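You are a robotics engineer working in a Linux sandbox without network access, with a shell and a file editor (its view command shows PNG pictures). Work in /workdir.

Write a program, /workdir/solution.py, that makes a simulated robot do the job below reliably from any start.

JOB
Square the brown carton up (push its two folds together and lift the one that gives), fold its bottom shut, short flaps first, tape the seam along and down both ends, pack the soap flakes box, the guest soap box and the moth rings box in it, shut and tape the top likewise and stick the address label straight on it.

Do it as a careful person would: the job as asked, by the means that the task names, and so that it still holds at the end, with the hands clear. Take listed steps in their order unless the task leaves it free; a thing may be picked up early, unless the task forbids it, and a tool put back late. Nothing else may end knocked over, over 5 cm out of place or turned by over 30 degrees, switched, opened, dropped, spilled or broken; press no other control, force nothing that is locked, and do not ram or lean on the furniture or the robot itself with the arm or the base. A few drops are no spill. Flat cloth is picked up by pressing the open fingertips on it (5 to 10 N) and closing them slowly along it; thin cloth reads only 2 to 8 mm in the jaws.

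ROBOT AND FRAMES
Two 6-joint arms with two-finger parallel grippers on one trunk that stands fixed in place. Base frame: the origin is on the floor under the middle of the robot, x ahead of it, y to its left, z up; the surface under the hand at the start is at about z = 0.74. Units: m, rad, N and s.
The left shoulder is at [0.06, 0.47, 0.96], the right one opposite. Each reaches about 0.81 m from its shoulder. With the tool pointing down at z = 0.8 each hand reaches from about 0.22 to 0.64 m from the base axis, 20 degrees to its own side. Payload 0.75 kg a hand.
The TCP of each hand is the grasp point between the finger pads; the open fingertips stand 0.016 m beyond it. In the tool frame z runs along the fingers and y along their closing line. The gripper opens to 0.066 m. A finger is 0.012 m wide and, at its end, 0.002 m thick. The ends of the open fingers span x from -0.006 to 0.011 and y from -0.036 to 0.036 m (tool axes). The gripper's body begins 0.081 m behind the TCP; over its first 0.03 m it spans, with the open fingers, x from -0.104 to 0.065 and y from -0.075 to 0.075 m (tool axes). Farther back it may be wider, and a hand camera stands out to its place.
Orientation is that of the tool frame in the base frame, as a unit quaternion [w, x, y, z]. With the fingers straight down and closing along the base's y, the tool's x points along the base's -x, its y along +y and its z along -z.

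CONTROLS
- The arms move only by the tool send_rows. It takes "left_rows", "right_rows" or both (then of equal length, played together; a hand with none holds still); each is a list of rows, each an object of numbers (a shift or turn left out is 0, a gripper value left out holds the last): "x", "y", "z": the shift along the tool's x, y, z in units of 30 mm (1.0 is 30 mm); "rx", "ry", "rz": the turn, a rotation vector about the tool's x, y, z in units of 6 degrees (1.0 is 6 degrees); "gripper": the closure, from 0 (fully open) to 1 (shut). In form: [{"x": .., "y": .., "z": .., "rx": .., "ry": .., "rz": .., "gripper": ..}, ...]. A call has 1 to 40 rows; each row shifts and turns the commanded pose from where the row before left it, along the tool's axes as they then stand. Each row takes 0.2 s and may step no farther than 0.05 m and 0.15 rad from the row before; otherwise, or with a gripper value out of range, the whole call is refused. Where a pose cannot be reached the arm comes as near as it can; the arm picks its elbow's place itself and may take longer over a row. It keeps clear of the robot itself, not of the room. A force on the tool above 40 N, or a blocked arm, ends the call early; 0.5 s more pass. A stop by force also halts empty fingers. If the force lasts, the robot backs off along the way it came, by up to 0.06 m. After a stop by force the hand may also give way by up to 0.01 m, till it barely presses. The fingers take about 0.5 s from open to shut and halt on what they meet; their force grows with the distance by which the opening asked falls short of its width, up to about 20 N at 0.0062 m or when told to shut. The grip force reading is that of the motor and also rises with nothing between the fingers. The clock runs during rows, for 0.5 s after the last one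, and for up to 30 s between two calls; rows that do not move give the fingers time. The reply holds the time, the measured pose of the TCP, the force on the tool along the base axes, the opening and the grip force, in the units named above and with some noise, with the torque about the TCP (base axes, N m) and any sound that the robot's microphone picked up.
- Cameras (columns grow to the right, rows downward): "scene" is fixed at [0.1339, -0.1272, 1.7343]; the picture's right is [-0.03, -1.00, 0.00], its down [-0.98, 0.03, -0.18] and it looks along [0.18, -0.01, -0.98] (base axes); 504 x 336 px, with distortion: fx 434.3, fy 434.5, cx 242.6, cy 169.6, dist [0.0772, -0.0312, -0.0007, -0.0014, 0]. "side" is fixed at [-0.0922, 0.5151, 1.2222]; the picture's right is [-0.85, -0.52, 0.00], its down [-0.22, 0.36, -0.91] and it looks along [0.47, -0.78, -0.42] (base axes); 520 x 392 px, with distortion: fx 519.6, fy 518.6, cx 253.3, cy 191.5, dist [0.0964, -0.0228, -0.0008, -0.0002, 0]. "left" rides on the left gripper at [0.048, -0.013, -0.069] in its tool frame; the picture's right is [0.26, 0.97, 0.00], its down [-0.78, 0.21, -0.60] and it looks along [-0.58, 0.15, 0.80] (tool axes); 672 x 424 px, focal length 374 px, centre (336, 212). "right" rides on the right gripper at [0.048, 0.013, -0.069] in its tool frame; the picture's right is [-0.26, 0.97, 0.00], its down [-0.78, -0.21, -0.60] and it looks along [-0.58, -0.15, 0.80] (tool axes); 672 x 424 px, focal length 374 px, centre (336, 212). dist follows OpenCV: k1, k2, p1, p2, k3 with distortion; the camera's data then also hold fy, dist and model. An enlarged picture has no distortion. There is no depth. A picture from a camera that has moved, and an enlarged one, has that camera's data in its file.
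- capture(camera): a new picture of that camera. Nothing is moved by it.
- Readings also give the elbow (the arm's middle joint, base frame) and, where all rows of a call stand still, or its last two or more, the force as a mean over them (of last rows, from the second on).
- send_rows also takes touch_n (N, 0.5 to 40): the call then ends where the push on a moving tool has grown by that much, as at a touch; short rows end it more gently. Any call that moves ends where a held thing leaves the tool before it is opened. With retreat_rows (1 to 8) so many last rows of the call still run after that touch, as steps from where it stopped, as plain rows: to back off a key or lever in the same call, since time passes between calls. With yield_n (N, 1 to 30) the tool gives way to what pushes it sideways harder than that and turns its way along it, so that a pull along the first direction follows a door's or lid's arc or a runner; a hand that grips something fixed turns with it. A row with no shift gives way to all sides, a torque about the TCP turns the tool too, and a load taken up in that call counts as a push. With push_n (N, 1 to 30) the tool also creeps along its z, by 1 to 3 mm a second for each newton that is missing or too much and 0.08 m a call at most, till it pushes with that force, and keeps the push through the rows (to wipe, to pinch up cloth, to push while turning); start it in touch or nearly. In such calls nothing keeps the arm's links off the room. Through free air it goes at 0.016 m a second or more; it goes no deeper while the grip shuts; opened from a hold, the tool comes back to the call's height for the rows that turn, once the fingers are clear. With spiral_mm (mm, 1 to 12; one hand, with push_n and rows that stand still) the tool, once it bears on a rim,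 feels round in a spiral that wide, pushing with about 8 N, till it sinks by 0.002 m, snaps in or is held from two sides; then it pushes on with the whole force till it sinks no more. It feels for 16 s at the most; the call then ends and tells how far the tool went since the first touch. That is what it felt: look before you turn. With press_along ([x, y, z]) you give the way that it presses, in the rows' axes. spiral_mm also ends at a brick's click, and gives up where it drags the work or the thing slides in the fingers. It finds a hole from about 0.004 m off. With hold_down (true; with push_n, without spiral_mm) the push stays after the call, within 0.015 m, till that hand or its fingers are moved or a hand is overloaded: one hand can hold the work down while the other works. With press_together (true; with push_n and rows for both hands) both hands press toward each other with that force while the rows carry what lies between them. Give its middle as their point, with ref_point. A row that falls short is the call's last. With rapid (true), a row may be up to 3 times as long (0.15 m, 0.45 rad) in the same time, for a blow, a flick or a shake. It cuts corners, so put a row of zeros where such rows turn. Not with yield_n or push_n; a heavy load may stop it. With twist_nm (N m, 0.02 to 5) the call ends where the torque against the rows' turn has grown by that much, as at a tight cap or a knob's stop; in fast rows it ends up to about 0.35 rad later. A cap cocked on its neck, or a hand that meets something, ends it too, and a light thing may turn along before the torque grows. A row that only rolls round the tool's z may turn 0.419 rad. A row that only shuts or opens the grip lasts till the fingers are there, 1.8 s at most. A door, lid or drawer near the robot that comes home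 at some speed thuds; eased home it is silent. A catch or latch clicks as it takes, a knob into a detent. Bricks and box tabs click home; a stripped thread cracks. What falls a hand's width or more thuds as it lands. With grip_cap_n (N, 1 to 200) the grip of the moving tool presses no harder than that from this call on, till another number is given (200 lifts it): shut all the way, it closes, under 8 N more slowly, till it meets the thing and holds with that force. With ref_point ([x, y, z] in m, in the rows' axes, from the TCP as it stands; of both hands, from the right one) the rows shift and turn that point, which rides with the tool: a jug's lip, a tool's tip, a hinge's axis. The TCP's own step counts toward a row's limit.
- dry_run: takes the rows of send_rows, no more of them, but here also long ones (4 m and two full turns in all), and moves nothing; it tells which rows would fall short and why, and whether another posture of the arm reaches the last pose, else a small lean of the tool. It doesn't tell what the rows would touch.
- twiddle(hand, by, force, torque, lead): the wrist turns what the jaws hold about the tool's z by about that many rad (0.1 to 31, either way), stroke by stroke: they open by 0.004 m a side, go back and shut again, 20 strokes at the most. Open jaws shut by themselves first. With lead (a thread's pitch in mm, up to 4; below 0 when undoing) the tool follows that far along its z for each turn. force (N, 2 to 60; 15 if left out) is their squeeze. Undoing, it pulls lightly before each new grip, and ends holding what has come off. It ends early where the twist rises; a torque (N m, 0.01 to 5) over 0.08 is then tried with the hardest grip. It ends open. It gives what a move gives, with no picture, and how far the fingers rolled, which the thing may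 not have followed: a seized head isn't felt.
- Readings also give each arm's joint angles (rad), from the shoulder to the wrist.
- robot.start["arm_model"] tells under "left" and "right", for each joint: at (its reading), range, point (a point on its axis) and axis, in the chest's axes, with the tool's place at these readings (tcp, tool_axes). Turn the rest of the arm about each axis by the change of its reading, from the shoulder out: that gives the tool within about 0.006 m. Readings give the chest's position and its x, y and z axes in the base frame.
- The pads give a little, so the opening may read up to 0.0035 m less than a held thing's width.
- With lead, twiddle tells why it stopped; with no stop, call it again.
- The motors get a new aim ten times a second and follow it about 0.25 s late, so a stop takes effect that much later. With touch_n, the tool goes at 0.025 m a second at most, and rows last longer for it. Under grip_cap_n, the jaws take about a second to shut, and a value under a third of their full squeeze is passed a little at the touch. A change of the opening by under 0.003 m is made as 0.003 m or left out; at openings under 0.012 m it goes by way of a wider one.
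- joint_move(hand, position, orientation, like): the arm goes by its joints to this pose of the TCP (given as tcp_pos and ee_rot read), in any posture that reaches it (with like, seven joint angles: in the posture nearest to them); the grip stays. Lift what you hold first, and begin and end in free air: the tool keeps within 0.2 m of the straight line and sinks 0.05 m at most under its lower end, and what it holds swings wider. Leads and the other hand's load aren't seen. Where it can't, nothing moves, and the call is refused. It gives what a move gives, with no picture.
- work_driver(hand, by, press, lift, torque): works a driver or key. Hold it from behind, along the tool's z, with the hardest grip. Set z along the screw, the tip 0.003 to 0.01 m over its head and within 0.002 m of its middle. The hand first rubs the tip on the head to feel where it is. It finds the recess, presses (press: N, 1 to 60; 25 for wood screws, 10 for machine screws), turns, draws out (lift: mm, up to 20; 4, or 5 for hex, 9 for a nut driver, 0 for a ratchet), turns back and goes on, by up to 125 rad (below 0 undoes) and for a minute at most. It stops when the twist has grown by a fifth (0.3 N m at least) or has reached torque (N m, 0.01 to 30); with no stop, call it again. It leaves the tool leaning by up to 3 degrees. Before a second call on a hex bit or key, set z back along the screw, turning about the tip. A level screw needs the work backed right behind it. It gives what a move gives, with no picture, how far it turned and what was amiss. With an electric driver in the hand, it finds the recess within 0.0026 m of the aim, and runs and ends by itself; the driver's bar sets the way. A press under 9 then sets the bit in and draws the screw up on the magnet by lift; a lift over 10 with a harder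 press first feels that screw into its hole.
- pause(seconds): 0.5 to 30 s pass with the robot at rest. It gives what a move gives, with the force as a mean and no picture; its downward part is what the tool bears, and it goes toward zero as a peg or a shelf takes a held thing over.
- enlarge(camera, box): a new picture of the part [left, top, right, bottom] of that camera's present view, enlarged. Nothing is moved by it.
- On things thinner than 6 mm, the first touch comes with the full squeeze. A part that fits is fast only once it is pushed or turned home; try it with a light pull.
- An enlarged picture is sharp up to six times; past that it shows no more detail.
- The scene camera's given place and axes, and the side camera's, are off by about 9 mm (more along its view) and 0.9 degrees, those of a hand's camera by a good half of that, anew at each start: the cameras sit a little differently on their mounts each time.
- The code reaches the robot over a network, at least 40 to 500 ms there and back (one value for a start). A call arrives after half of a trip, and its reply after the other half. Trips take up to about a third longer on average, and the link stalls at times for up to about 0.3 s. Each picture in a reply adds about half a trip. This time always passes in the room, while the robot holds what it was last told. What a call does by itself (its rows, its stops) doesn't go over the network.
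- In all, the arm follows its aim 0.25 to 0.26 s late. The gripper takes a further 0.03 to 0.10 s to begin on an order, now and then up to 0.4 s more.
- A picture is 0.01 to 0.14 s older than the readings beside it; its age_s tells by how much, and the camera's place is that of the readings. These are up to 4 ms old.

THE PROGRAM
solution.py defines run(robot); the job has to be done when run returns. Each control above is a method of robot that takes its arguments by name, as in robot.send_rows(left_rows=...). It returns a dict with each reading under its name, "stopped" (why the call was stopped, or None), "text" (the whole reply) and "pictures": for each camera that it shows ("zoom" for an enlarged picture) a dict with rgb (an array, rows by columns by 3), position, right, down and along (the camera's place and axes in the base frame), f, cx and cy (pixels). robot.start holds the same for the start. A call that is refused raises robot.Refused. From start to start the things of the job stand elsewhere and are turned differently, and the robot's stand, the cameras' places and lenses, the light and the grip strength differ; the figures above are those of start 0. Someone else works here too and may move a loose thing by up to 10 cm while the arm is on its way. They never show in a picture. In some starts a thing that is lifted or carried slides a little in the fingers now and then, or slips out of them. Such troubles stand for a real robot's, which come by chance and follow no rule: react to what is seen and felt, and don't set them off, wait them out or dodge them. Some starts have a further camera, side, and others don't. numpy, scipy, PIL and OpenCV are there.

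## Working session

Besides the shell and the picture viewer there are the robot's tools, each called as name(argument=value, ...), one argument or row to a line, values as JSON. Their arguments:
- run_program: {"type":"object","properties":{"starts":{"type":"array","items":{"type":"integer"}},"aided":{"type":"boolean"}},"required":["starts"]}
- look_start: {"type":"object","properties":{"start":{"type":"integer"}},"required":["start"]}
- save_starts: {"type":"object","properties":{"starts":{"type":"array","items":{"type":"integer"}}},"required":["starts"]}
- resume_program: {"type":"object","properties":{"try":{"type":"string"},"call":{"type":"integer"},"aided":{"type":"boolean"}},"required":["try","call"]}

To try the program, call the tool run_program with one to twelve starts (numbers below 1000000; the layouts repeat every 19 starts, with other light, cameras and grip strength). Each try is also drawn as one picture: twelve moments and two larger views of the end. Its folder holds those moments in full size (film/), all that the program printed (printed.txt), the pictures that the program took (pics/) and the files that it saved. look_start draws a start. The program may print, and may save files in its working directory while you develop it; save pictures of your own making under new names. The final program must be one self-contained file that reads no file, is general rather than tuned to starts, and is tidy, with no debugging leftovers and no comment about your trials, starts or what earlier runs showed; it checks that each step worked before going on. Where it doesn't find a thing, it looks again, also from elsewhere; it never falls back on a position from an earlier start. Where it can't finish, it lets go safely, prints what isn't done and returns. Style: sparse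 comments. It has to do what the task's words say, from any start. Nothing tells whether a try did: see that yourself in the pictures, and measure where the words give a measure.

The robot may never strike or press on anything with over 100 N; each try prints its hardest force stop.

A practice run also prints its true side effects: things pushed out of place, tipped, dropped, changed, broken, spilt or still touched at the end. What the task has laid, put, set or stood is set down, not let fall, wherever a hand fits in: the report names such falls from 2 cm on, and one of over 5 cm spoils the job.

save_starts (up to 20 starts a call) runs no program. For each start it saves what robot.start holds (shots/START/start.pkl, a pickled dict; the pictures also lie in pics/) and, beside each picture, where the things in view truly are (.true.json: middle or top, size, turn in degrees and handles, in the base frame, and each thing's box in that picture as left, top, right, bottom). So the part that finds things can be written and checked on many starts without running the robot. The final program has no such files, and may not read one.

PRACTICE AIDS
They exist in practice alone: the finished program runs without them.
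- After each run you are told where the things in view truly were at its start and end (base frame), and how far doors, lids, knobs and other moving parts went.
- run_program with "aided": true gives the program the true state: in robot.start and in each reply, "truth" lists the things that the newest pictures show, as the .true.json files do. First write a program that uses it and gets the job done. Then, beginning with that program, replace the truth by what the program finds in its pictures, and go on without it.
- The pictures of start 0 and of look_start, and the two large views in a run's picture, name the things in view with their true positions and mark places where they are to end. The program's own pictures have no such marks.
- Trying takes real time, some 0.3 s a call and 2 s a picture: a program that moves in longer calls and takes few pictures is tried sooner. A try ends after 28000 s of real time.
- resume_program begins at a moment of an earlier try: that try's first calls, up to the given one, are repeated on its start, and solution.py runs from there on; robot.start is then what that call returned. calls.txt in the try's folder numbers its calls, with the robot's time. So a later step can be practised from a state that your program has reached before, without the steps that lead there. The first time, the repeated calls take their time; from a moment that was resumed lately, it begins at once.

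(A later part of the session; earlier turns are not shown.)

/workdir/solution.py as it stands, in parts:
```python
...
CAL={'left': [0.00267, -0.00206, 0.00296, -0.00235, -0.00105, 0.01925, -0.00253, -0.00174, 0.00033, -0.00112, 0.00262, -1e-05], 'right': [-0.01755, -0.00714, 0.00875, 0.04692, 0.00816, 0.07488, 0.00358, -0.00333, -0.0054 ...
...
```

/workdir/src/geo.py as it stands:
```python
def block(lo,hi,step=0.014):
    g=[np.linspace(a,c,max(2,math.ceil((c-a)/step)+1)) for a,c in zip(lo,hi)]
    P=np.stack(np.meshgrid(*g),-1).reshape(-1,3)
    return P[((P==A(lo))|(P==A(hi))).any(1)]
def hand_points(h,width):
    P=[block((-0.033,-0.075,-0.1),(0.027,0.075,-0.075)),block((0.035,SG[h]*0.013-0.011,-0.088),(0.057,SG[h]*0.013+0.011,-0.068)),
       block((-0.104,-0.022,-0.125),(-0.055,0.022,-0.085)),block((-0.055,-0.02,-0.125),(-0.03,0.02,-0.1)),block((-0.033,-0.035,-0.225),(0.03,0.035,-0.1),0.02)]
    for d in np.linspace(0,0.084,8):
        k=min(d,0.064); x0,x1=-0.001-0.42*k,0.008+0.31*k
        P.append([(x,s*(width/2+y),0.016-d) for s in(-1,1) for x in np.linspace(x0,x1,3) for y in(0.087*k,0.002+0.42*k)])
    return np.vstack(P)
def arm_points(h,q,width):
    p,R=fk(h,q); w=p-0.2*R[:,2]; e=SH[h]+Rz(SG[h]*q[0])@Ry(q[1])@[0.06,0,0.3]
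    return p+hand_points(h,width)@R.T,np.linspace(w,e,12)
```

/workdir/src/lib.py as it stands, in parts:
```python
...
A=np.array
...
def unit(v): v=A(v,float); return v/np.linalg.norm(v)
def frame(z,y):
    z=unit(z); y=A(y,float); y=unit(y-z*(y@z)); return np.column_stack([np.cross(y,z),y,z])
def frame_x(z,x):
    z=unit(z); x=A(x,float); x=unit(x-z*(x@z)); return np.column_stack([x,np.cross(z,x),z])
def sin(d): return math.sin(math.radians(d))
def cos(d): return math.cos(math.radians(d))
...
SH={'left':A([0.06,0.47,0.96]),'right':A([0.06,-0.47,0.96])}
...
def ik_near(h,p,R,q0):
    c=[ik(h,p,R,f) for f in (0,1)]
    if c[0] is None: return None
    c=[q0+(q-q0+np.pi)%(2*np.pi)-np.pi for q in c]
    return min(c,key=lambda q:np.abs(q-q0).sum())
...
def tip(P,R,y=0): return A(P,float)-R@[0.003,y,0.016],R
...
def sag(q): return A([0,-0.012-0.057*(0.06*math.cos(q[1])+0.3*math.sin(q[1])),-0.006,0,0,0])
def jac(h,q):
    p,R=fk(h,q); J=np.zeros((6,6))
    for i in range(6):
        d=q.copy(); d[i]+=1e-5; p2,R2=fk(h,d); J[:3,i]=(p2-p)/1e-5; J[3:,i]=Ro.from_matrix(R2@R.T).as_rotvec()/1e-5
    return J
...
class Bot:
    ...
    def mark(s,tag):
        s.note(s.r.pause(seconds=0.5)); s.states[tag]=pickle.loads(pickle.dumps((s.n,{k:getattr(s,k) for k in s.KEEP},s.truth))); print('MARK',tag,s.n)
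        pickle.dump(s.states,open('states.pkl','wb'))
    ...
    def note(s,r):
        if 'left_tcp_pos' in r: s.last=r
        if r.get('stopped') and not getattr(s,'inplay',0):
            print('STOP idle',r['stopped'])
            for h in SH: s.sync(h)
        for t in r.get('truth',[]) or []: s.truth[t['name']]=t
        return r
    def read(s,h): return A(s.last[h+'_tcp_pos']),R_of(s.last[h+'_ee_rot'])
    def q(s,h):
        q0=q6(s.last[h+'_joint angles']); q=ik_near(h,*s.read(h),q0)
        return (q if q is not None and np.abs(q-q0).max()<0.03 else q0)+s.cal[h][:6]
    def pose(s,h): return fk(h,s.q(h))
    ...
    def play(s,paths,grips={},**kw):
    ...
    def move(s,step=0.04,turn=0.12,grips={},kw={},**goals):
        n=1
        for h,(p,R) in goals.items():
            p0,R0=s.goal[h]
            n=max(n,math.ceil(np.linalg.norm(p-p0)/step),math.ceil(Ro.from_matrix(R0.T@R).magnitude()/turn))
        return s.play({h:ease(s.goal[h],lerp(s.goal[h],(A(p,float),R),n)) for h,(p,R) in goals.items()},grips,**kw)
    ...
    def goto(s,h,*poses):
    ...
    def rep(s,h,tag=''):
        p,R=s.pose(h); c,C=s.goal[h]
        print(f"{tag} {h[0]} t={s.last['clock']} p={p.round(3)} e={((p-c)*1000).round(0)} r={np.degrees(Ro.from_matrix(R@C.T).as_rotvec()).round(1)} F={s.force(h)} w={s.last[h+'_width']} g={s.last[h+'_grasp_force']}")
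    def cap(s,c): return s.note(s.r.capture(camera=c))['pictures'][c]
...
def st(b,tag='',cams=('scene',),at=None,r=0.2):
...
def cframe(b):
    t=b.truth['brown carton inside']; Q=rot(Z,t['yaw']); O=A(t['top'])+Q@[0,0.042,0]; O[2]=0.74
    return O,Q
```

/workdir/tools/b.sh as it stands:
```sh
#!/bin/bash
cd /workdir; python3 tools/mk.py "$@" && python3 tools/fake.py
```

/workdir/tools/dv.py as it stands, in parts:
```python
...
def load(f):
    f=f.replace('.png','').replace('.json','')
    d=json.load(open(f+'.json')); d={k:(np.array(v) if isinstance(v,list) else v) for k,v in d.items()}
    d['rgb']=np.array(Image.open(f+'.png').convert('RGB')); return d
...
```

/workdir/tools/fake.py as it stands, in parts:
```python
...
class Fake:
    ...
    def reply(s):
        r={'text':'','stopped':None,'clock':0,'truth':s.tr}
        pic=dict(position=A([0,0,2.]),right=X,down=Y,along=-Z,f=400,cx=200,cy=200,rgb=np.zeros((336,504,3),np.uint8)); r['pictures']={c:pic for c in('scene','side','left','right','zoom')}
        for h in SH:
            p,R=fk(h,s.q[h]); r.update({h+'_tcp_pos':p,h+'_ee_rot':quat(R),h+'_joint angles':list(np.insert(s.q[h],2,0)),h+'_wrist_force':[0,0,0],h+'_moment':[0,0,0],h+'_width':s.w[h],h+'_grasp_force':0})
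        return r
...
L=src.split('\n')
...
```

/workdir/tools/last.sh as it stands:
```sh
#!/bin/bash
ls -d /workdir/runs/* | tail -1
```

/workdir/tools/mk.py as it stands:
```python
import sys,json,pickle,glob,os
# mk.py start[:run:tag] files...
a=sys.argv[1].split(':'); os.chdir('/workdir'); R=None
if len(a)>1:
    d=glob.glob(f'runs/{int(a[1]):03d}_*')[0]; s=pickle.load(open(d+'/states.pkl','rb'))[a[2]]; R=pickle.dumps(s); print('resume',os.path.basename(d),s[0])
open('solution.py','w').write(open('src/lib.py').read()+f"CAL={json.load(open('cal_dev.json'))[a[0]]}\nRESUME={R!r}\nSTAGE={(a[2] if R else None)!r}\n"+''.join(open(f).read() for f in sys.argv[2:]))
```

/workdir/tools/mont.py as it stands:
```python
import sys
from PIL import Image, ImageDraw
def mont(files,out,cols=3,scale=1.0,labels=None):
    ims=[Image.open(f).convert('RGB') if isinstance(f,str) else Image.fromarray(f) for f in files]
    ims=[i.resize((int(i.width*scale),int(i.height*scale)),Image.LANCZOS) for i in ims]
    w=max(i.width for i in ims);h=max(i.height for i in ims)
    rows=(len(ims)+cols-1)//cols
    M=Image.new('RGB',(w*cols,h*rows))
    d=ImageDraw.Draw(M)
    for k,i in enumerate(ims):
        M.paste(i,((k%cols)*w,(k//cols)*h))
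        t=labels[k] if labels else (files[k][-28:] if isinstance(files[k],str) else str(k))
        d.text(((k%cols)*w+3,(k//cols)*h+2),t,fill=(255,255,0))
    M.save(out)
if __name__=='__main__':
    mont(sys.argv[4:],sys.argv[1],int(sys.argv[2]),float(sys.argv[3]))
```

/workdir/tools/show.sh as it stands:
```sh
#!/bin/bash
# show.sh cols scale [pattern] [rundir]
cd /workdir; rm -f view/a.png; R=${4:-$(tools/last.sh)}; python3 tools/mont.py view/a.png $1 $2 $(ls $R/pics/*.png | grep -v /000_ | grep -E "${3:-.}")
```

```bash
cd /workdir && ls runs runs/034_start6 pics view; cat src/e1.py src/e4.py | head -50
```

```text
pics:

runs:
002_start12
003_start12
004_start5
005_start5
006_start4
007_start15
007_start6
008_start15
009_start6
010_start6
011_start6
012_start6
013_start6
014_start6
015_start6
016_start6
017_start6
018_start6
019_start6
020_start6
021_start6
022_start6
023_start6
024_start6
025_start15
025_start3
025_start6
026_start15
026_start3
026_start6
027_start6
028_start6
029_start6
030_start6
031_start6
032_start6
033_start6
034_start6

runs/034_start6:
calls.txt
film
film.png
pics
printed.txt
solution.py
states.pkl
texts.txt

view:
a.png
b.png
def run(robot):
    b=Bot(robot)
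    b.move(right=(np.array([0.3,-0.16,1.0]),DOWN),left=(np.array([0.3,0.25,1.05]),DOWN))
    p,R=look('left',np.array([0.3,0.15,1.05]),np.array([0.3,-0.16,1.05]),(-1,0,0))
    jm(b,'left',p,R); log=[]
    def shot():
        b.note(robot.pause(seconds=1))
        log.append(({k:v for k,v in b.last.items() if k not in('pictures','truth')},b.zoom('left',[190,110,500,310])))
    shot()
    b.move(right=(b.cmd['right'][0],rot((0,0,1),-90)@DOWN)); shot()
    b.move(right=b.cmd['right'],grips={'right':1}); shot()
    pickle.dump(log,open('fing.pkl','wb'))
def run(robot):
    b=Bot(robot,CAL); rng=np.random.default_rng(1)
    err=lambda: [np.linalg.norm(b.goal[h][0]-b.pose(h)[0])*1000 for h in SH]
    E=[]
    for k in range(12):
        g={}
        for h in SH:
            s=-SG[h]
            while 1:
                p=A([rng.uniform(0.25,0.42),s*rng.uniform(0.14,0.45),rng.uniform(0.97,1.1)]); R=rot(rng.normal(size=3),rng.uniform(0,35))@DOWN
                q=ik(h,p,R)
                if okq(q,0.2) and q[4]>0.4: break
            g[h]=q
        b.jmove(**g); e=[err()]
        b.move(**{h:(b.goal[h][0]-0.04*Z,b.goal[h][1]) for h in SH},step=0.015); e.append(err())
        for j in range(4): b.settle('left','right',n=1,tol=0.0008); e.append(err())
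        d=unit(rng.normal(size=3))*0.02
        b.move(**{h:(b.goal[h][0]+d,b.goal[h][1]) for h in SH},step=0.01); e.append(err())
        E+=list(A(e).T)
    print('mean',np.mean(E,0).round(1),'max',np.max(E,0).round(1))
```

```bash
cd /workdir && for r in runs/0{09,10,11,12,13,14,15,16}*; do echo "== $r"; grep -v TEXT $r/printed.txt 2>/dev/null | cut -c1-230 | tail -9; done; sed -n '/^def run/,$p' runs/016_start6/solution.py
```

```text
== runs/009_start6
down [0.376, -0.464, 0.769] 2.0 0 in tool: c [-55.  17.  -7.] h [38. -1. -7.]
 r t=12.4 p=[ 0.323 -0.482  0.762] e=[-2.  1. -1.] r=[ 1.2  0.2 -0.1] F=[-5.9 -0.5 -0.6] w=0.0216 g=31.7
gripped [0.377, -0.464, 0.769] 2.0 0 in tool: c [-55.  17.  -7.] h [39. -1. -7.]
 r t=14.8 p=[ 0.316 -0.483  0.803] e=[ -8.   0. -10.] r=[1.4 1.8 0.3] F=[-1.3  0.3 -9.2] w=0.0216 g=31.6
lift [0.372, -0.465, 0.799] 2.0 12 in tool: c [-56.  16.   3.] h [ 35.  -1. -14.]
 r t=16.7 p=[ 0.32  -0.485  0.9  ] e=[ -5.  -1. -13.] r=[ 1.5  2.1 -0. ] F=[-0.4  0.9 -9.4] w=0.0216 g=31.7
lift [0.372, -0.466, 0.871] 3.0 39 in tool: c [-54.  16.  28.] h [ 22.  -2. -28.]
 r t=20.9 p=[ 0.321 -0.485  0.902] e=[ -4.  -2. -11.] r=[ 1.6  1.8 -0. ] F=[ 0.5  0.4 -8.7] w=0.0216 g=32.2
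wait [0.373, -0.467, 0.872] 3.0 38 in tool: c [-54.  15.  29.] h [ 22.  -2. -27.]
== runs/010_start6
wait [0.555, -0.462, 0.972] 4.0 51 in tool: c [-62.  16.  79.] h [-1. -1.  8.]
 r t=23.1 p=[ 0.496 -0.484  1.058] e=[-7. -7. -7.] r=[ 0.2  1.  -0.5] F=[-8.   0.1 -6.4] w=0.0216 g=32.3
tilt20 [0.556, -0.441, 0.989] 24.0 53 in tool: c [-62.  15.  78.] h [-1. -1.  7.]
 r t=24.7 p=[ 0.497 -0.485  1.059] e=[-6. -8. -5.] r=[-0.2  0.7 -0.9] F=[ 2.   0.1 -2.5] w=0.0216 g=31.6
tilt45 [0.558, -0.418, 1.015] 41.0 63 in tool: c [-61.  16.  79.] h [-1. -2.  6.]
 r t=27.3 p=[ 0.501 -0.48   1.049] e=[ -2.  -3. -16.] r=[1.9 2.1 0.5] F=[ 8.7  1.5 -0.7] w=0.0216 g=32.5
tilt-20 [0.558, -0.489, 0.965] -20.0 56 in tool: c [-61.  14.  80.] h [-2. -1.  8.]
 r t=28.7 p=[ 0.498 -0.482  1.041] e=[ -5.  -5. -24.] r=[ 0.9  3.1 -0.1] F=[-0.8  0.4 -8.6] w=0.0216 g=32.1
tilt0 [0.554, -0.463, 0.959] 3.0 54 in tool: c [-61.  16.  79.] h [-1. -1.  7.]
== runs/011_start6
phi-15 [0.382, -0.414, 0.874] -133.0 104 in tool: c [20. 14. 98.] h [-5. -0.  8.] swing -15.3 inplane -1.8
 r t=42.7 p=[ 0.401 -0.35   0.938] e=[1. 1. 6.] r=[0.9 0.1 0. ] F=[-7.  -4.4 -2.7] w=0.0218 g=31.8
phi-30 [0.38, -0.387, 0.846] -118.0 103 in tool: c [21. 13. 99.] h [-4. -1.  8.] swing -15.3 inplane -2.2
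 r t=44.1 p=[ 0.402 -0.364  0.944] e=[ 2.  6. -8.] r=[ 0.6  1.4 -0.2] F=[ 4.9  3.5 -7.3] w=0.0216 g=32.2
lift0.765 [0.381, -0.4, 0.851] -119.0 103 in tool: c [19. 15. 99.] h [-4. -1.  8.] swing -14.1 inplane -1.2
 r t=45.7 p=[ 0.403 -0.389  0.969] e=[ 3.  7. -7.] r=[ 0.6  1.5 -0.2] F=[ 4.1  1.9 -6.3] w=0.0216 g=32.2
lift0.79 [0.382, -0.424, 0.877] -119.0 103 in tool: c [18. 15. 98.] h [-5. -1.  8.] swing -14.0 inplane -1.2
 r t=47.5 p=[ 0.402 -0.42   0.997] e=[  2.   5. -10.] r=[0.8 2.  0.1] F=[ -1.3   0.2 -10.1] w=0.0216 g=31.9
lift0.82 [0.381, -0.455, 0.903] -119.0 104 in tool: c [18. 16. 99.] h [-4. -1.  8.] swing -13.6 inplane -0.5
== runs/012_start6
 r t=45.1 p=[ 0.362 -0.118  0.972] e=[3. 1. 4.] r=[0.4 0.3 0.1] F=[ -7.  -10.9  -4.9] w=0.0216 g=32.1
phi-25 in tool: h [-2. -1.  8.] swing -2.4 inplane -0.0
 r t=46.5 p=[ 0.36  -0.128  0.97 ] e=[  3.   7. -14.] r=[-1.3  1.1 -0.1] F=[ 7.9 13.4 -1.6] w=0.0216 g=32.1
lift0.015 in tool: h [-2. -2.  8.] swing -2.5 inplane 0.5
 r t=48.1 p=[ 0.359 -0.15   0.996] e=[  3.   9. -13.] r=[-0.6  1.2  0. ] F=[ 7.9 10.9 -3.5] w=0.0216 g=31.9
lift0.04 in tool: h [-2. -2.  8.] swing -1.9 inplane -0.2
 r t=50.0 p=[ 0.359 -0.18   1.029] e=[  5.   9. -11.] r=[-0.4  0.7  0. ] F=[ 8.5 10.3 -2.2] w=0.0216 g=32.3
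lift0.07 in tool: h [-2. -1.  8.] swing -2.5 inplane -0.4
 | C [0.376, -0.056, 0.742] -94.0 0 | in [0.334, -0.053, 0.818] -94.0 | babo=0 bawa=178 frbo=-0 frto=0 lebo=0 leto=0 lewa=2 ribo=-0
== runs/013_start6
 r t=85.2 p=[ 0.37  -0.159  0.903] e=[-1. -8.  0.] r=[-0.3 -0.  -0.3] F=[ -6.5 -10.4   1.4] w=0.066 g=0.1
th80 | C [0.386, -0.02, 0.801] -95.0 35 | in [0.348, 0.027, 0.864] -95.0 | babo=0 bato=0 bawa=178 frto=-0 lebo=0 leto=0 lewa=2 ribo=-0 rito=-0 riwa=2
 l t=87.9 p=[0.404 0.083 0.754] e=[15. 21. -3.] r=[ 1.1 -0.5  0.9] F=[ 0.7 11.4  4.7] w=0.0 g=23.2
 r t=87.9 p=[ 0.382 -0.147  0.913] e=[  9. -20.   8.] r=[-0.5 -1.5 -0.4] F=[ -6.3 -26.5  15.8] w=0.066 g=0.4
th90 | C [0.393, -0.012, 0.804] -94.0 37 | in [0.354, 0.036, 0.866] -94.0 | babo=0 bato=0 bawa=178 frto=-0 lebo=0 leto=0 lewa=2 ribo=-0 rito=-0 riwa=2
MARK sq90 70
back30 | C [0.389, -0.018, 0.799] -95.0 33 | in [0.35, 0.027, 0.863] -95.0 | babo=0 bato=0 bawa=178 frto=-0 lebo=0 leto=0 lewa=2 ribo=-0 rito=-0 riwa=2
back80 | C [0.385, -0.027, 0.793] -94.0 30 | in [0.346, 0.014, 0.86] -94.0 | babo=0 bato=0 bawa=178 frto=-0 lebo=0 leto=0 lewa=2 ribo=-0 rito=-0 riwa=2
back130 | C [0.384, -0.043, 0.742] -94.0 0 | in [0.342, -0.04, 0.819] -94.0 | babo=0 bawa=178 frbo=-0 frto=-0 lebo=0 leto=0 lewa=2 ribo=-0 riwa=2
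== runs/014_start6
 l t=156.2 p=[0.4   0.107 0.754] e=[10. 16. -1.] r=[ 0.3 -0.4  0.8] F=[-3.5 22.5 12.2] w=0.0 g=23.8
 r t=156.2 p=[ 0.303 -0.255  0.757] e=[ -4. -17. -12.] r=[-1.1  1.1 -0.2] F=[-10.5 -25.8   3.2] w=0.0 g=24.3
sq0.04 z0.01 | C [0.368, -0.002, 0.742] -105.0 0 | in [0.328, 0.008, 0.819] -105.0 | babo=0.4 bato=0.4 bawa=178.0 frto=0.1 lebo=-0.0 leto=0.0 lewa=2.0 ribo=-0.0 rito=0.0 riwa=2.0
 l t=158.7 p=[0.401 0.108 0.754] e=[12. 16. -1.] r=[ 0.5 -0.4  1. ] F=[-3.3 20.1  8.2] w=0.0 g=24.0
 r t=158.7 p=[ 0.301 -0.254  0.759] e=[ -7. -16. -20.] r=[-1.6  2.  -0.6] F=[ -5.4 -16.9  -2.9] w=0.0 g=24.9
sq0.04 z0.02 | C [0.368, -0.002, 0.743] -105.0 0 | in [0.328, 0.009, 0.82] -105.0 | babo=0.4 bato=0.4 bawa=178.0 frto=0.1 lebo=-0.0 leto=0.0 lewa=2.0 ribo=-0.0 rito=0.0 riwa=2.0
 l t=161.9 p=[0.402 0.107 0.754] e=[13. 16. -1.] r=[ 0.4 -0.5  1. ] F=[-2.9 21.1 10.6] w=0.0 g=23.9
 r t=161.9 p=[ 0.3   -0.252  0.781] e=[ -7. -14. -18.] r=[-1.4  2.4 -0.2] F=[ -5.5 -16.1  -3.6] w=0.0 g=24.2
sq0.04 z0.04 | C [0.368, -0.002, 0.749] -106.0 4 | in [0.33, 0.014, 0.826] -106.0 | babo=0.4 bato=0.4 bawa=178.0 frto=0.1 lebo=-0.0 leto=0.0 lewa=2.0 ribo=-0.0 rito=0.0 riwa=2.0
== runs/015_start6
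    see('left',P(0.04,-0.1,0.16),P(0.045,-0.09,0.004),100)
    ~~~^^^^^^^^^^^^^^^^^^^^^^^^^^^^^^^^^^^^^^^^^^^^^^^^^^^
  File "solution.py", line 181, in see
    b.jmove(**{h:look(h,eye,at,-X)}); b.note(b.r.pause(seconds=0.5)); pic=b.cap(h)
    ~~~~~~~^^^^^^^^^^^^^^^^^^^^^^^^^
  File "solution.py", line 125, in jmove
    if not okq(q,0): raise RuntimeError(f'unreachable {h} {g[0]} {q}')
                     ^^^^^^^^^^^^^^^^^^^^^^^^^^^^^^^^^^^^^^^^^^^^^^^^^
RuntimeError: unreachable left [ 0.2759 -0.0908  0.8151] None
== runs/016_start6
 l t=108.7 p=[0.394 0.084 0.758] e=[10. 20.  1.] r=[ 2.1  0.2 -0.2] F=[-7.9 16.4  2.1] w=0.0 g=0.1
 r t=108.7 p=[ 0.364 -0.285  0.758] e=[ -2. -28. -23.] r=[-2.9  2.2 -1.2] F=[ -2.7 -10.1  -3.6] w=0.0 g=0.1
sq0.05 z0.022 | C None None None | in [0.339, -0.019, 0.819] -95.0 | babo=0.0 bato=0.0 bawa=178.0 frbo=0.0 frto=0.0 lebo=0.0 leto=0.0 lewa=2.0 ribo=-0.0 rito=-0.0 riwa=2.0
 l t=111.3 p=[0.395 0.085 0.757] e=[11. 23.  0.] r=[ 2.5  0.3 -0.1] F=[-7.8 20.3  3.5] w=0.0 g=0.0
 r t=111.3 p=[ 0.365 -0.284  0.763] e=[ -2. -29. -26.] r=[-3.2  2.3 -1.3] F=[ -2.8 -11.6  -5.8] w=0.0 g=0.1
sq0.055 z0.03 | C None None None | in [0.34, -0.017, 0.82] -95.0 | babo=0.0 bato=0.0 bawa=178.0 frbo=0.0 frto=0.0 lebo=0.0 leto=0.0 lewa=2.0 ribo=-0.0 rito=-0.0 riwa=2.0
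 l t=114.3 p=[0.396 0.085 0.757] e=[12. 23.  0.] r=[ 2.6  0.3 -0. ] F=[-6.2 18.   1.6] w=0.0 g=0.1
 r t=114.3 p=[ 0.366 -0.283  0.777] e=[ -1. -28. -27.] r=[-3.2  2.3 -1.2] F=[ -2.9 -12.4  -5.3] w=0.0 g=0.1
sq0.055 z0.045 | C None None None | in [0.341, -0.014, 0.824] -95.0 | babo=0.0 bato=0.0 bawa=178.0 frbo=0.0 frto=0.0 lebo=0.0 leto=0.0 lewa=2.0 ribo=-0.0 rito=-0.0 riwa=2.0
def run(robot):
    b=Bot(robot,CAL)
    for ll,lr,zr in ((10,35,0.005),(0,30,0.005)):
        b.cap('scene'); O,Q=cframe(b); ex,ey=Q[:,0],Q[:,1]
        RL=frame(-Z*cos(ll)+ex*sin(ll),-ex); RR=frame(-Z*cos(lr)-ex*sin(lr),-ex)
        def L(x,z): return tip(O+ex*x+Z*z,RL)
        def Rr(x,z): return tip(O+ex*x+Z*z,RR)
        b.move(left=L(-0.12,0.08),right=Rr(0.265,0.08),grips={'left':1,'right':1})
        b.move(left=L(-0.115,0.012),right=Rr(0.265,0.012),step=0.02); b.settle('left','right')
        b.move(left=L(-0.112,0.001),right=Rr(0.262,zr),step=0.01); b.settle('left','right',n=2); b.rep('left'); b.rep('right')
        print('VARIANT',ll,lr,zr)
        opened=False
        for sq,z in ((0.01,0),(0.02,0.005),(0.03,0.012),(0.04,0.018),(0.05,0.022),(0.055,0.03),(0.055,0.045)):
            r=b.move(left=L(-0.107+sq*0.35,0.001),right=Rr(0.257-sq*0.65,zr+z),step=0.004); b.rep('left'); b.rep('right')
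            T=st(b,f'sq{sq} z{z}',('side',),O+ex*0.1,0.15)
            if r['stopped']: break
            if b.truth['brown carton right wall']['now']>6: opened=True; break
        if opened: b.mark('opened'); break
        b.move(left=L(-0.125,0.004),right=Rr(0.275,0.01),step=0.01); b.move(left=L(-0.135,0.08),right=Rr(0.275,0.08))
```

```bash
cd /workdir && cat tools/fric.py; tail -32 runs/034_start6/texts.txt; head -5 runs/034_start6/calls.txt | cut -c1-300
```

```text
import pickle,sys,numpy as np
exec(open('src/lib.py').read())
D=[]
for run in ('026_start6','026_start15','026_start3'):
    L=pickle.load(open(f'runs/{run}/fric.pkl','rb'))
    for h in SH:
        for i,l in enumerate(L):
            if l[h]['tag'] in('big','0.06'):
                q=l[h]['qc']; p,R=fk(h,q); w=p-0.2*R[:,2]-SH[h]; u=unit([w[0],w[1],0]); e=Ry(q[1])@[0.06,0,0.3]
                D.append((l[h]['tag'],(q-l[h]['q'])*1000,q-L[i-1][h]['qc'],e[0],w@u-e[0],R[:,2]@u))
for tag in('big','0.06'):
  for i in (1,2,4):
    d=[x for x in D if abs(x[2][i])>0.05 and x[0]==tag]
    s=A([np.sign(x[2][i]) for x in d]); y=A([x[1][i] for x in d]); G=A([x[3:] for x in d])
    for Am,n in((np.c_[s,s*0+1],'s,1'),(np.c_[s,s*0+1,G],'s,1,G'),(np.c_[s,s*0+1,G,G*s[:,None]],'s,1,G,sG')):
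        k=np.linalg.lstsq(Am,y,rcond=None)[0]; print(tag,i,n,k.round(1),np.std(y-Am@k).round(1))
right_ee_rot: [-0.296, 0.676, -0.623, -0.259]
right_wrist_force: [-0.2, 0.2, 15.1]
right_mean force: [-0.42, -0.03, 15.75]
right_moment: [0.08, 0.44, -0.03]
right_width: 0.066
right_grasp_force: 0.1
right_joint angles: [0.623, 0.67, 0.0, 1.904, -1.576, -0.614, 0.73]
right_elbow: [0.2492, -0.3341, 1.158]
chest position: [-0.0002, 0.0001, 0.9601]
chest axes: [[1.0, 0.0, 0.0002], [0.0, 1.0, 0.0], [-0.0002, 0.0, 1.0]]
--- 80 pause
clock: 111.9
left_tcp_pos: [0.2586, -0.0156, 0.8731]
left_ee_rot: [-0.005, 0.025, 0.94, -0.339]
left_wrist_force: [4.2, -6.3, -2.5]
left_mean force: [4.15, -6.33, -2.75]
left_moment: [0.1, 0.12, -0.15]
left_width: 0.066
left_grasp_force: 0.1
left_joint angles: [1.052, 0.414, 0.0, 1.817, 0.888, 0.454, 0.274]
left_elbow: [0.147, 0.318, 1.2111]
right_tcp_pos: [0.3841, -0.0957, 0.767]
right_ee_rot: [-0.296, 0.676, -0.623, -0.259]
right_wrist_force: [0.1, -0.3, 15.8]
right_mean force: [-0.54, 0.01, 15.42]
right_moment: [0.07, 0.47, -0.04]
right_width: 0.066
right_grasp_force: 0.1
right_joint angles: [0.623, 0.67, 0.0, 1.904, -1.576, -0.614, 0.73]
right_elbow: [0.2492, -0.3341, 1.158]
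chest position: [-0.0002, 0.0001, 0.9601]
chest axes: [[1.0, 0.0, 0.0002], [0.0, 1.0, 0.0], [-0.0002, 0.0, 1.0]]
1 1.3 s joint_move
2 2.1 s joint_move
3 2.2 s capture
4 4.3 s send_rows
5 5.2 s send_rows
```

```bash
cd /workdir && cat > src/e5.py <<'EOF'
def run(robot):
    b=Bot(robot,CAL); L=[]
    def log(h):
        r=b.note(b.r.pause(seconds=0.5)); q=b.q(h)-b.cal[h][:6]
        L.append((h,ik_near(h,*b.cmd[h],q),q,A(r[h+'_mean force']),A(r[h+'_moment'])))
    for h,P0,R in(('right',A([0.3,-0.32,0.74]),frame(-Z,X)),('left',A([0.3,0.2,0.74]),frame(-Z+0.3*X,Y))):
        b.goto(h,tip(P0+0.08*Z,R),tip(P0,R)); log(h); b.move(**{h:tip(P0+0.002*Z,R)},step=0.02); log(h)
        for d,w in(((0,0,-10),(0,0,0)),((8,0,-12),(0,0,3)),((-8,0,-12),(0,0,-3)),((0,12,-12),(2,0,0)),((0,-12,-12),(-2,0,0)),((0,0,-12),(0,3,0)),((0,0,-12),(0,-3,0))):
            b.move(**{h:tip(P0+A(d)/1000,Ro.from_rotvec(np.radians(w)).as_matrix()@R)},step=0.01); log(h); b.rep(h)
        b.move(**{h:tip(P0+0.1*Z,R)}); log(h)
    pickle.dump(L,open('kp.pkl','wb'))
EOF
tools/b.sh 6:29:slid src/e5.py
```

```text
resume 029_start6 42
FAKE FAIL [(222, 'b.goto(h,tip(P0+0.08*Z,R),tip(P0,R)); log(h); b.move(**{h:tip(P0+0.002*Z,R)},step=0.02); l'), (220, "L.append((h,ik_near(h,*b.cmd[h],q),q,A(r[h+'_mean force']),A(r[h+'_moment'])))")] KeyError('right_mean force')
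```

resume_program(
  try="029_start6",
  call=42,
  aided=true,
)

```text
start 6: the program ran to its end; ended at 125 s after 40 calls; force stops 9, the hardest at 50 N; side effects: none; picture: runs/035_start6/film.png
truly, at the start (base frame, m): brown carton middle [0.375, -0.055, 0.742], turned -94.0 degrees; soap flakes box middle [0.381, 0.119, 0.77], turned -148.0 degrees; brown carton inside top [0.333, -0.052, 0.818], turned -94.0 degrees; guest soap box middle [0.365, 0.24, 0.76], turned 172.0 degrees; moth rings box middle [0.243, 0.165, 0.771], turned -102.0 degrees; address label middle [0.513, 0.165, 0.815], turned -86.0 degrees; brown carton left wall middle [0.377, -0.025, 0.748], turned to 2.0 degrees (shut 90.0, open 0.0); brown carton left bottom flap middle [0.295, -0.02, 0.748], turned to 0.0 degrees (shut 90.0, open 0.0); brown carton front bottom flap middle [0.289, -0.05, 0.742], turned to 0.0 degrees (shut 90.0, open 0.0); brown carton back wall middle [0.366, -0.205, 0.751], turned to 178.0 degrees (shut 90.0, open 0.0); brown carton left top flap middle [0.46, -0.031, 0.748], turned to 0.0 degrees (shut 90.0, open 0.0); brown carton back bottom flap middle [0.279, -0.199, 0.751], turned to 0.0 degrees (shut 90.0, open 0.0); brown carton front top flap middle [0.462, -0.061, 0.742], turned to 0.0 degrees (shut 90.0, open 0.0); brown carton right wall middle [0.364, -0.235, 0.744], turned to 2.0 degrees (shut 90.0, open 0.0); brown carton back top flap middle [0.452, -0.211, 0.751], turned to 0.0 degrees (shut 90.0, open 0.0); brown carton right bottom flap middle [0.281, -0.229, 0.744], turned to -0.0 degrees (shut 90.0, open 0.0)
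truly, at the end (base frame, m): soap flakes box middle [0.301, 0.411, 0.77], turned -89.0 degrees; brown carton inside top [0.314, -0.002, 0.818], turned -92.0 degrees; guest soap box middle [0.404, 0.472, 0.76], turned 90.0 degrees; moth rings box middle [0.302, 0.521, 0.771], turned -90.0 degrees; address label middle [0.513, 0.165, 0.815], turned -86.0 degrees; brown carton right wall middle [0.35, -0.183, 0.744], turned to 2.0 degrees (shut 90.0, open 0.0); brown carton right bottom flap middle [0.268, -0.18, 0.744], turned to -0.0 degrees (shut 90.0, open 0.0); red tape gun middle [0.376, -0.464, 0.769], turned 2.0 degrees; brown carton left bottom flap middle [0.275, 0.03, 0.748], turned to 0.0 degrees (shut 90.0, open 0.0); brown carton back wall middle [0.351, -0.153, 0.751], turned to 178.0 degrees (shut 90.0, open 0.0); brown carton back bottom flap middle [0.265, -0.15, 0.751], turned to 0.0 degrees (shut 90.0, open 0.0); brown carton left wall middle [0.357, 0.027, 0.748], turned to 2.0 degrees (shut 90.0, open 0.0); brown carton right top flap middle [0.433, -0.186, 0.744], turned to -0.0 degrees (shut 90.0, open 0.0); brown carton front bottom flap middle [0.27, 0.0, 0.742], turned to 0.0 degrees (shut 90.0, open 0.0); brown carton back top flap middle [0.438, -0.156, 0.751], turned to 0.0 degrees (shut 90.0, open 0.0); brown carton left top flap middle [0.44, 0.024, 0.748], turned to 0.0 degrees (shut 90.0, open 0.0)
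truly, parts that move: brown carton left wall turns from 90 (shut) to 0 (open) degrees: 2 at the start, 2 to 2 on the way, 2 at the end; brown carton left bottom flap turns from 90 (shut) to 0 (open) degrees: 0 at the start, 0 to 0 on the way, 0 at the end; brown carton front bottom flap turns from 90 (shut) to 0 (open) degrees: 0 at the start, 0 to 0 on the way, 0 at the end; brown carton back wall turns from 90 (shut) to 0 (open) degrees: 178 at the start, 178 to 178 on the way, 178 at the end; brown carton left top flap turns from 90 (shut) to 0 (open) degrees: 0 at the start, 0 to 0 on the way, 0 at the end; brown carton back bottom flap turns from 90 (shut) to 0 (open) degrees: 0 at the start, 0 to 0 on the way, 0 at the end; brown carton front top flap turns from 90 (shut) to 0 (open) degrees: 0 at the start, 0 to 0 on the way, 0 at the end; brown carton right wall turns from 90 (shut) to 0 (open) degrees: 2 at the start, 2 to 2 on the way, 2 at the end
STOP stopped in row 4 (right hand): the force on the tool passed its limit at 40 N (the reading
 r t=79.5 p=[ 0.302 -0.322  0.756] e=[-0.  0.  0.] r=[0. 0. 0.] F=[-1.   0.9  0.7] w=0.066 g=0.3
STOP stopped in row 3 (right hand): the force on the tool passed its limit at 45 N (the reading
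 r t=81.8 p=[ 0.302 -0.321  0.756] e=[-0. -0. -0.] r=[-0. -0. -0.] F=[-1.8 -0.8  4.1] w=0.0655 g=0.1
STOP stopped in row 4 (right hand): the force on the tool passed its limit at 47 N (the reading
 r t=84.6 p=[ 0.302 -0.322  0.757] e=[0. 0. 0.] r=[0. 0. 0.] F=[-1.3 -0.4  0.1] w=0.066 g=0.0
STOP stopped in row 3 (right hand): the force on the tool passed its limit at 50 N (the reading
 r t=87.0 p=[ 0.303 -0.32   0.757] e=[-0. -0.  0.] r=[-0.   0.  -0.1] F=[0.9 1.4 5.2] w=0.066 g=0.0
STOP stopped in row 4 (right hand): the force on the tool passed its limit at 45 N (the reading
 r t=89.5 p=[ 0.302 -0.321  0.757] e=[0. 0. 0.] r=[-0.  0.  0.] F=[-1.6 -1.1  2.5] w=0.066 g=0.1
STOP stopped in row 4 (right hand): the force on the tool passed its limit at 40 N (the reading
 r t=92.7 p=[ 0.304 -0.321  0.758] e=[-1.  0.  0.] r=[-0.2  0.2  0.2] F=[ 4.1  2.7 -2.4] w=0.066 g=0.1
 r t=95.3 p=[ 0.303 -0.32   0.758] e=[ 4.  3. 14.] r=[ 0.7 -1.3  0. ] F=[-2.8 -4.4 38.8] w=0.066 g=0.0
STOP idle stopped (left hand): the force on the tool passed its limit at 41 N (the readings are from after the stop); the commanded pose is now the measured one
 l t=106.2 p=[0.299 0.198 0.758] e=[0. 0. 0.] r=[0. 0. 0.] F=[-2.1  1.3  5. ] w=0.0658 g=0.0
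STOP idle stopped (left hand): the force on the tool passed its limit at 40 N (the readings are from after the stop); the commanded pose is now the measured one
 l t=108.8 p=[0.307 0.195 0.759] e=[0. 0. 0.] r=[0. 0. 0.] F=[-2.6  2.1  4.9] w=0.066 g=0.1
 l t=111.5 p=[0.302 0.194 0.759] e=[11. -6. 15.] r=[-0.8 -1.8 -1.3] F=[ 7.9 -0.2 18.2] w=0.066 g=0.1
 l t=114.0 p=[0.304 0.195 0.759] e=[  6. -16.  15.] r=[-3.2 -1.7 -0.7] F=[-3.8 -2.3  8.6] w=0.065 g=0.0
STOP stopped in row 5 (left hand): the force on the tool passed its limit at 41 N (the readings
 l t=116.7 p=[0.305 0.195 0.759] e=[ 0. -0.  0.] r=[ 0. -0.  0.] F=[-0.4  2.4  0.3] w=0.066 g=0.1
 l t=119.3 p=[0.305 0.195 0.759] e=[ 6. -5. 15.] r=[-1.5 -1.6 -0.3] F=[-10.8  12.5  24.9] w=0.066 g=0.2
 l t=121.7 p=[0.303 0.195 0.759] e=[ 6. -5. 15.] r=[-1.2 -1.5 -0.3] F=[-6.2  5.7 25.3] w=0.066 g=0.2
```

```bash
cd /workdir && cat > /tmp/kp.py <<'EOF'
import pickle,numpy as np
exec(open('src/lib.py').read())
L=pickle.load(open('runs/035_start6/kp.pkl','rb'))
for h,qc,q,F,M in L:
    t=-jac(h,q).T@np.r_[F,M]; d=qc-q-sag(q)
    if np.abs(qc-q).max()>0.002: print(h[0],(d*1000).round(1),t.round(2))
EOF
python3 /tmp/kp.py
```

```text
r [ -2.4 -11.4  10.5   1.2  -4.6   8.2] [-0.12  0.06  2.34  0.04  1.24  0.03]
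r [-1.6 20.4  8.5 -0.6  0.4 -2.5] [-0.26  1.27  1.54 -0.01  0.4   0.04]
r [-1.7 21.   7.3  2.7 -5.1 -1.3] [-0.31  0.39  1.81 -0.06  0.93  0.04]
r [  1.6  66.7   5.9  -2.9 -30.5   2.5] [ 0.52  8.64  1.57 -0.1  -1.96  0.  ]
r [ -4.5  17.3 -11.2   7.3   5.1 -10.9] [-0.17 -1.35 -1.27 -0.03  0.01  0.05]
l [ 1.9 17.5 -4.5 -3.6 -6.9  4.8] [ 0.59 -0.26 -2.12 -0.11 -1.34 -0.05]
l [ -0.6  17.2  10.3 -11.6 -10.3   8.4] [ 0.11  1.    0.67  0.06 -0.1  -0.05]
l [ 14.3  47.8  22.7   5.4 -20.8  27.3] [ 2.4   6.72  4.56  1.35 -1.06  0.33]
l [-12.1  49.2   4.7  14.7  21.1 -11. ] [-1.59  3.28  1.81  0.02  0.67  0.06]
l [-1.3 54.4 -8.2 18.3 -6.5 -8.7] [ 0.28  4.69 -3.71 -0.03 -3.31  0.17]
l [  5.   53.9   9.5  -1.1 -15.   13.4] [ 0.3   6.61 -0.22  0.1  -2.52  0.09]
l [ -4.9   1.6 -12.9   7.2  12.8 -10. ] [-0.1  -1.83 -1.41 -0.2   0.02  0.02]
```

```bash
cd /workdir && sed -i "s/h+'_wrist_force':\[0,0,0\],/h+'_wrist_force':[0,0,0],h+'_mean force':[0,0,0],/" tools/fake.py && cat > src/e5.py <<'EOF'
def hold(b,h,free=None,g=0.8):
    p,R=b.pose(h); P,Q=b.goal[h]; e=np.r_[P+Q[:,2]*0.016-p-R[:,2]*0.016,Ro.from_matrix(Q@R.T).as_rotvec()]
    if free is not None: e[:3]-=free*(e[:3]@free)
    b.bias[h]=b.bias[h]+g*np.linalg.solve(jac(h,b.q(h)),e)
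def run(robot):
    b=Bot(robot,CAL)
    b.cap('scene'); O,Q=cframe(b); ex,ey=Q[:,0],Q[:,1]
    P=lambda x,y,z: O+Q@[x,y,z]
    look_=lambda t,c=('side',): st(b,t,c,P(0.08,-0.03,0.05),0.2)
    RL=frame_x(-Z*cos(3)+ex*sin(3),-ex); RR=frame_x(-Z*cos(30)-ex*sin(30),ex)
    L=lambda x,z: tip(P(x,0,z),RL); Rr=lambda x,z: tip(P(x,0,z),RR)
    b.goto('left',L(-0.12,0.06),L(-0.11,0)); b.goto('right',Rr(0.272,0.06),Rr(0.26,0.004),Rr(0.15,0.1))
    b.move(left=L(-0.114,0.001),right=Rr(0.268,0.005),step=0.015); b.rep('left'); b.rep('right')
    b.move(left=L(-0.109,0.0005),right=Rr(0.245,0.005),step=0.005); b.rep('left'); b.rep('right'); look_('touch')
    for sq,z in((0.012,0.02),(0.015,0.05),(0.022,0.055),(0.03,0.055),(0.038,0.055),(0.046,0.055),(0.054,0.055),(0.062,0.055),(0.07,0.055)):
        hold(b,'left',Z); hold(b,'right',ex)
        r=b.move(left=L(-0.109,0.0005),right=Rr(0.257-sq-z*z/0.72,z),step=0.005); b.rep('left'); b.rep('right'); look_(f'sq{sq}')
        if r['stopped'] or b.truth['brown carton right wall']['now']>8: break
EOF
tools/b.sh 6:29:slid src/e5.py
```

```text
resume 029_start6 42
fake ok
hands 4 @227: b.goto('left',L(-0.12,0.06),L(-0.11,0)); b.goto('right',Rr(0.272,0.06),Rr(0.26,0.004),Rr(0.15,0.1))
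```

```bash
cd /workdir && python3 - <<'EOF'
s=open('src/e5.py').read()
s=s.replace("b.goto('left',L(-0.12,0.06),L(-0.11,0)); b.goto('right',Rr(0.272,0.06),Rr(0.26,0.004),Rr(0.15,0.1))","b.goto('right',Rr(0.272,0.06),Rr(0.26,0.004),Rr(0.15,0.1)); b.goto('left',L(-0.12,0.06),L(-0.11,0))")
open('src/e5.py','w').write(s)
EOF
tools/b.sh 6:29:slid src/e5.py
```

```text
resume 029_start6 42
fake ok
```

resume_program(
  try="029_start6",
  call=42,
  aided=true,
)

```text
start 6: the program ran to its end; ended at 88 s after 14 calls; force stops 0; side effects: parcel right is still touched; parcel back is still touched; parcel left is still touched; picture: runs/036_start6/film.png
truly, at the start (base frame, m): brown carton middle [0.375, -0.055, 0.742], turned -94.0 degrees; soap flakes box middle [0.381, 0.119, 0.77], turned -148.0 degrees; brown carton inside top [0.333, -0.052, 0.818], turned -94.0 degrees; guest soap box middle [0.365, 0.24, 0.76], turned 172.0 degrees; moth rings box middle [0.243, 0.165, 0.771], turned -102.0 degrees; address label middle [0.513, 0.165, 0.815], turned -86.0 degrees; brown carton left wall middle [0.377, -0.025, 0.748], turned to 2.0 degrees (shut 90.0, open 0.0); brown carton left bottom flap middle [0.295, -0.02, 0.748], turned to 0.0 degrees (shut 90.0, open 0.0); brown carton front bottom flap middle [0.289, -0.05, 0.742], turned to 0.0 degrees (shut 90.0, open 0.0); brown carton back wall middle [0.366, -0.205, 0.751], turned to 178.0 degrees (shut 90.0, open 0.0); brown carton left top flap middle [0.46, -0.031, 0.748], turned to 0.0 degrees (shut 90.0, open 0.0); brown carton back bottom flap middle [0.279, -0.199, 0.751], turned to 0.0 degrees (shut 90.0, open 0.0); brown carton front top flap middle [0.462, -0.061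, 0.742], turned to 0.0 degrees (shut 90.0, open 0.0); brown carton right wall middle [0.364, -0.235, 0.744], turned to 2.0 degrees (shut 90.0, open 0.0); brown carton back top flap middle [0.452, -0.211, 0.751], turned to 0.0 degrees (shut 90.0, open 0.0); brown carton right bottom flap middle [0.281, -0.229, 0.744], turned to -0.0 degrees (shut 90.0, open 0.0)
truly, at the end (base frame, m): soap flakes box middle [0.301, 0.411, 0.77], turned -89.0 degrees; brown carton inside top [0.318, 0.0, 0.818], turned -92.0 degrees; guest soap box middle [0.404, 0.472, 0.76], turned 90.0 degrees; moth rings box middle [0.302, 0.521, 0.771], turned -90.0 degrees; address label middle [0.513, 0.165, 0.815], turned -86.0 degrees; brown carton left wall middle [0.361, 0.034, 0.771], turned to 19.7 degrees (shut 90.0, open 0.0); brown carton right wall middle [0.355, -0.178, 0.767], turned to 19.7 degrees (shut 90.0, open 0.0); brown carton left top flap middle [0.444, 0.032, 0.771], turned to 0.0 degrees (shut 90.0, open 0.0); brown carton left bottom flap middle [0.279, 0.036, 0.771], turned to 0.0 degrees (shut 90.0, open 0.0); brown carton back wall middle [0.356, -0.142, 0.796], turned to 160.3 degrees (shut 90.0, open 0.0); brown carton right bottom flap middle [0.273, -0.175, 0.767], turned to -0.0 degrees (shut 90.0, open 0.0); brown carton right top flap middle [0.438, -0.18, 0.767], turned to -0.0 degrees (shut 90.0, open 0.0); brown carton front top flap middle [0.447, -0.004, 0.742], turned to 0.0 degrees (shut 90.0, open 0.0); brown carton front bottom flap middle [0.274, 0.001, 0.742], turned to 0.0 degrees (shut 90.0, open 0.0); brown carton back bottom flap middle [0.27, -0.14, 0.796], turned to 0.0 degrees (shut 90.0, open 0.0); brown carton back top flap middle [0.443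, -0.145, 0.796], turned to 0.0 degrees (shut 90.0, open 0.0)
truly, parts that move: brown carton left wall turns from 90 (shut) to 0 (open) degrees: 2 at the start, 2 to 19.7 on the way, 19.7 at the end; brown carton left bottom flap turns from 90 (shut) to 0 (open) degrees: 0 at the start, 0 to 0 on the way, 0 at the end; brown carton front bottom flap turns from 90 (shut) to 0 (open) degrees: 0 at the start, 0 to 0 on the way, 0 at the end; brown carton back wall turns from 90 (shut) to 0 (open) degrees: 178 at the start, 160.3 to 178 on the way, 160.3 at the end; brown carton left top flap turns from 90 (shut) to 0 (open) degrees: 0 at the start, 0 to 0 on the way, 0 at the end; brown carton back bottom flap turns from 90 (shut) to 0 (open) degrees: 0 at the start, 0 to 0 on the way, 0 at the end; brown carton front top flap turns from 90 (shut) to 0 (open) degrees: 0 at the start, 0 to 0 on the way, 0 at the end; brown carton right wall turns from 90 (shut) to 0 (open) degrees: 2 at the start, 2 to 19.7 on the way, 19.7 at the end
 l t=77.4 p=[0.36  0.106 0.761] e=[ 1. -2.  4.] r=[-0.4 -0.3 -0.3] F=[-4.4  5.   2.4] w=0.066 g=0.1
 r t=77.4 p=[ 0.349 -0.276  0.762] e=[2. 1. 2.] r=[-0.2 -0.5  0.2] F=[-4.9 -2.5  3.5] w=0.066 g=0.1
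 l t=79.4 p=[0.362 0.109 0.76 ] e=[2. 6. 3.] r=[ 0.6 -0.1 -0.1] F=[-5.5 15.4  6.5] w=0.066 g=0.0
 r t=79.4 p=[ 0.353 -0.262  0.761] e=[ 6. -9.  1.] r=[-0.6 -0.9 -0.2] F=[ -8.1 -20.   13.8] w=0.066 g=0.1
touch | C None None None | in [0.317, 0.003, 0.819] -92.0 | BB=0.0 BT=0.0 FB=0.0 FT=0.0 LB=0.0 LT=0.0 RB=-0.0 RT=-0.0 RW=2.0
 l t=82.9 p=[0.363 0.109 0.76 ] e=[4. 6. 3.] r=[ 0.8  0.  -0.1] F=[-2.7 16.8 10.8] w=0.066 g=0.1
 r t=82.9 p=[ 0.349 -0.261  0.772] e=[ 2. -8. -4.] r=[-0.2 -0.3  0.2] F=[  4.3 -12.   -7.3] w=0.066 g=0.1
sq0.012 | C None None None | in [0.317, 0.005, 0.822] -92.0 | BB=0.0 BT=0.0 FB=0.0 FT=0.0 LB=0.0 LT=0.0 RB=-0.0 RT=-0.0 RW=2.0
 l t=86.7 p=[0.364 0.108 0.759] e=[4. 4. 3.] r=[ 0.4 -0.   0.2] F=[-3.3 20.8 11.4] w=0.066 g=0.0
 r t=86.7 p=[ 0.346 -0.256  0.806] e=[-2. -8.  1.] r=[ 0.1 -0.1  0.4] F=[  0.1 -13.3  -2.3] w=0.066 g=0.1
sq0.015 | C None None None | in [0.318, 0.0, 0.818] -92.0 | BB=0.0 BT=0.0 FB=0.0 FT=0.0 LB=0.0 LT=0.0 RB=-0.0 RT=-0.0 RW=19.7
```

```bash
cd /workdir
tools/show.sh 3 0.7 zoom
```

```text
(no output)
```

View /workdir/view/a.png

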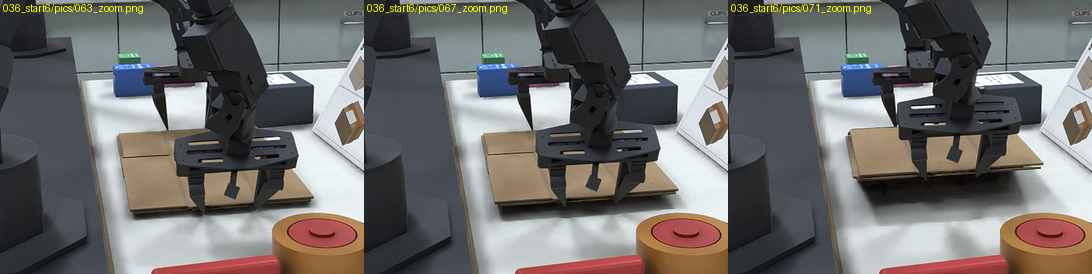

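```bash
cd /workdir && cat > src/carton.py <<'EOF'
def hold(b,h,free=None,g=0.8):
    p,R=b.pose(h); P,Q=b.goal[h]; e=np.r_[P+Q[:,2]*0.016-p-R[:,2]*0.016,Ro.from_matrix(Q@R.T).as_rotvec()]
    if free is not None: e[:3]-=free*(e[:3]@free)
    b.bias[h]=b.bias[h]+g*np.linalg.solve(jac(h,b.q(h)),e)
def slant(out,deg): return frame_x(-Z*cos(deg)-out*sin(deg),out*cos(deg)-Z*sin(deg))
def at(P,R,local): return A(P,float)-R@A(local,float),R
def square(b,O,Q,look_):
    ex=Q[:,0]; P=lambda x,z: O+Q@[x,0,z]; ip=np.interp
    def L(a,gap=0,up=0):
        z=ip(a,[45,75],[0.0005,0.022]); x=-0.105+(z-0.0005)/math.tan(math.radians(max(a,45)))*ip(a,[45,75],[0.5,1])
        return at(P(x-gap,z+up),slant(-ex,ip(a,[20,85],[3,62])),[-0.001,0,0.016])
    def R(a,gap=0,up=0):
        c=A([0.213+0.147*cos(a),0.004+0.147*sin(a)]); c=c+gap*unit(c)
        return at(P(c[0]-0.105,c[1]+up),slant(ex,ip(a,[30,70],[30,5])),[-0.0035,0,0.01])
    b.goto('right',R(2,0.012,0.055),R(2),R(40),R(100)); b.goto('left',L(2,0.01,0.06),L(2),L(100))
    b.move(left=L(2,0.006),right=R(2,0.01),step=0.015)
    b.move(left=L(2),right=R(2,-0.012),step=0.005); b.rep('left'); b.rep('right')
    for a,sq in((8,0.012),(20,0.01),(32,0.008)):
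        hold(b,'left',Z); hold(b,'right',ex); b.move(left=L(a),right=R(a,-sq),step=0.008); b.rep('left'); b.rep('right'); look_(f'a{a}')
    for h in SH: b.bias[h]=np.zeros(6)
    a0=32
    for a1 in(60,90,100):
        As=np.linspace(a0,a1,1+(a1-a0)//4)[1:]; a0=a1
        b.play({'left':[L(a) for a in As],'right':[R(a,-ip(a,[30,90],[0.008,0.003])) for a in As]}); b.rep('left'); b.rep('right'); look_(f'a{a1}')
    b.move(left=L(100,0.02),right=R(80,0.01),step=0.01); look_('free')
EOF
cat > src/e5.py <<'EOF'
def run(robot):
    b=Bot(robot,CAL)
    b.cap('scene'); O,Q=cframe(b)
    look_=lambda t,c=('side',): st(b,t,c,O+Q@[0.05,-0.03,0.07],0.2)
    square(b,O,Q,look_); b.mark('square')
EOF
tools/b.sh 6:29:slid src/carton.py src/e5.py
```

```text
resume 029_start6 42
fake ok
left table 4 @239: b.play({'left':[L(a) for a in As],'right':[R(a,-ip(a,[30,90],[0.008,0.003])) for a in As]}); b.rep('
```

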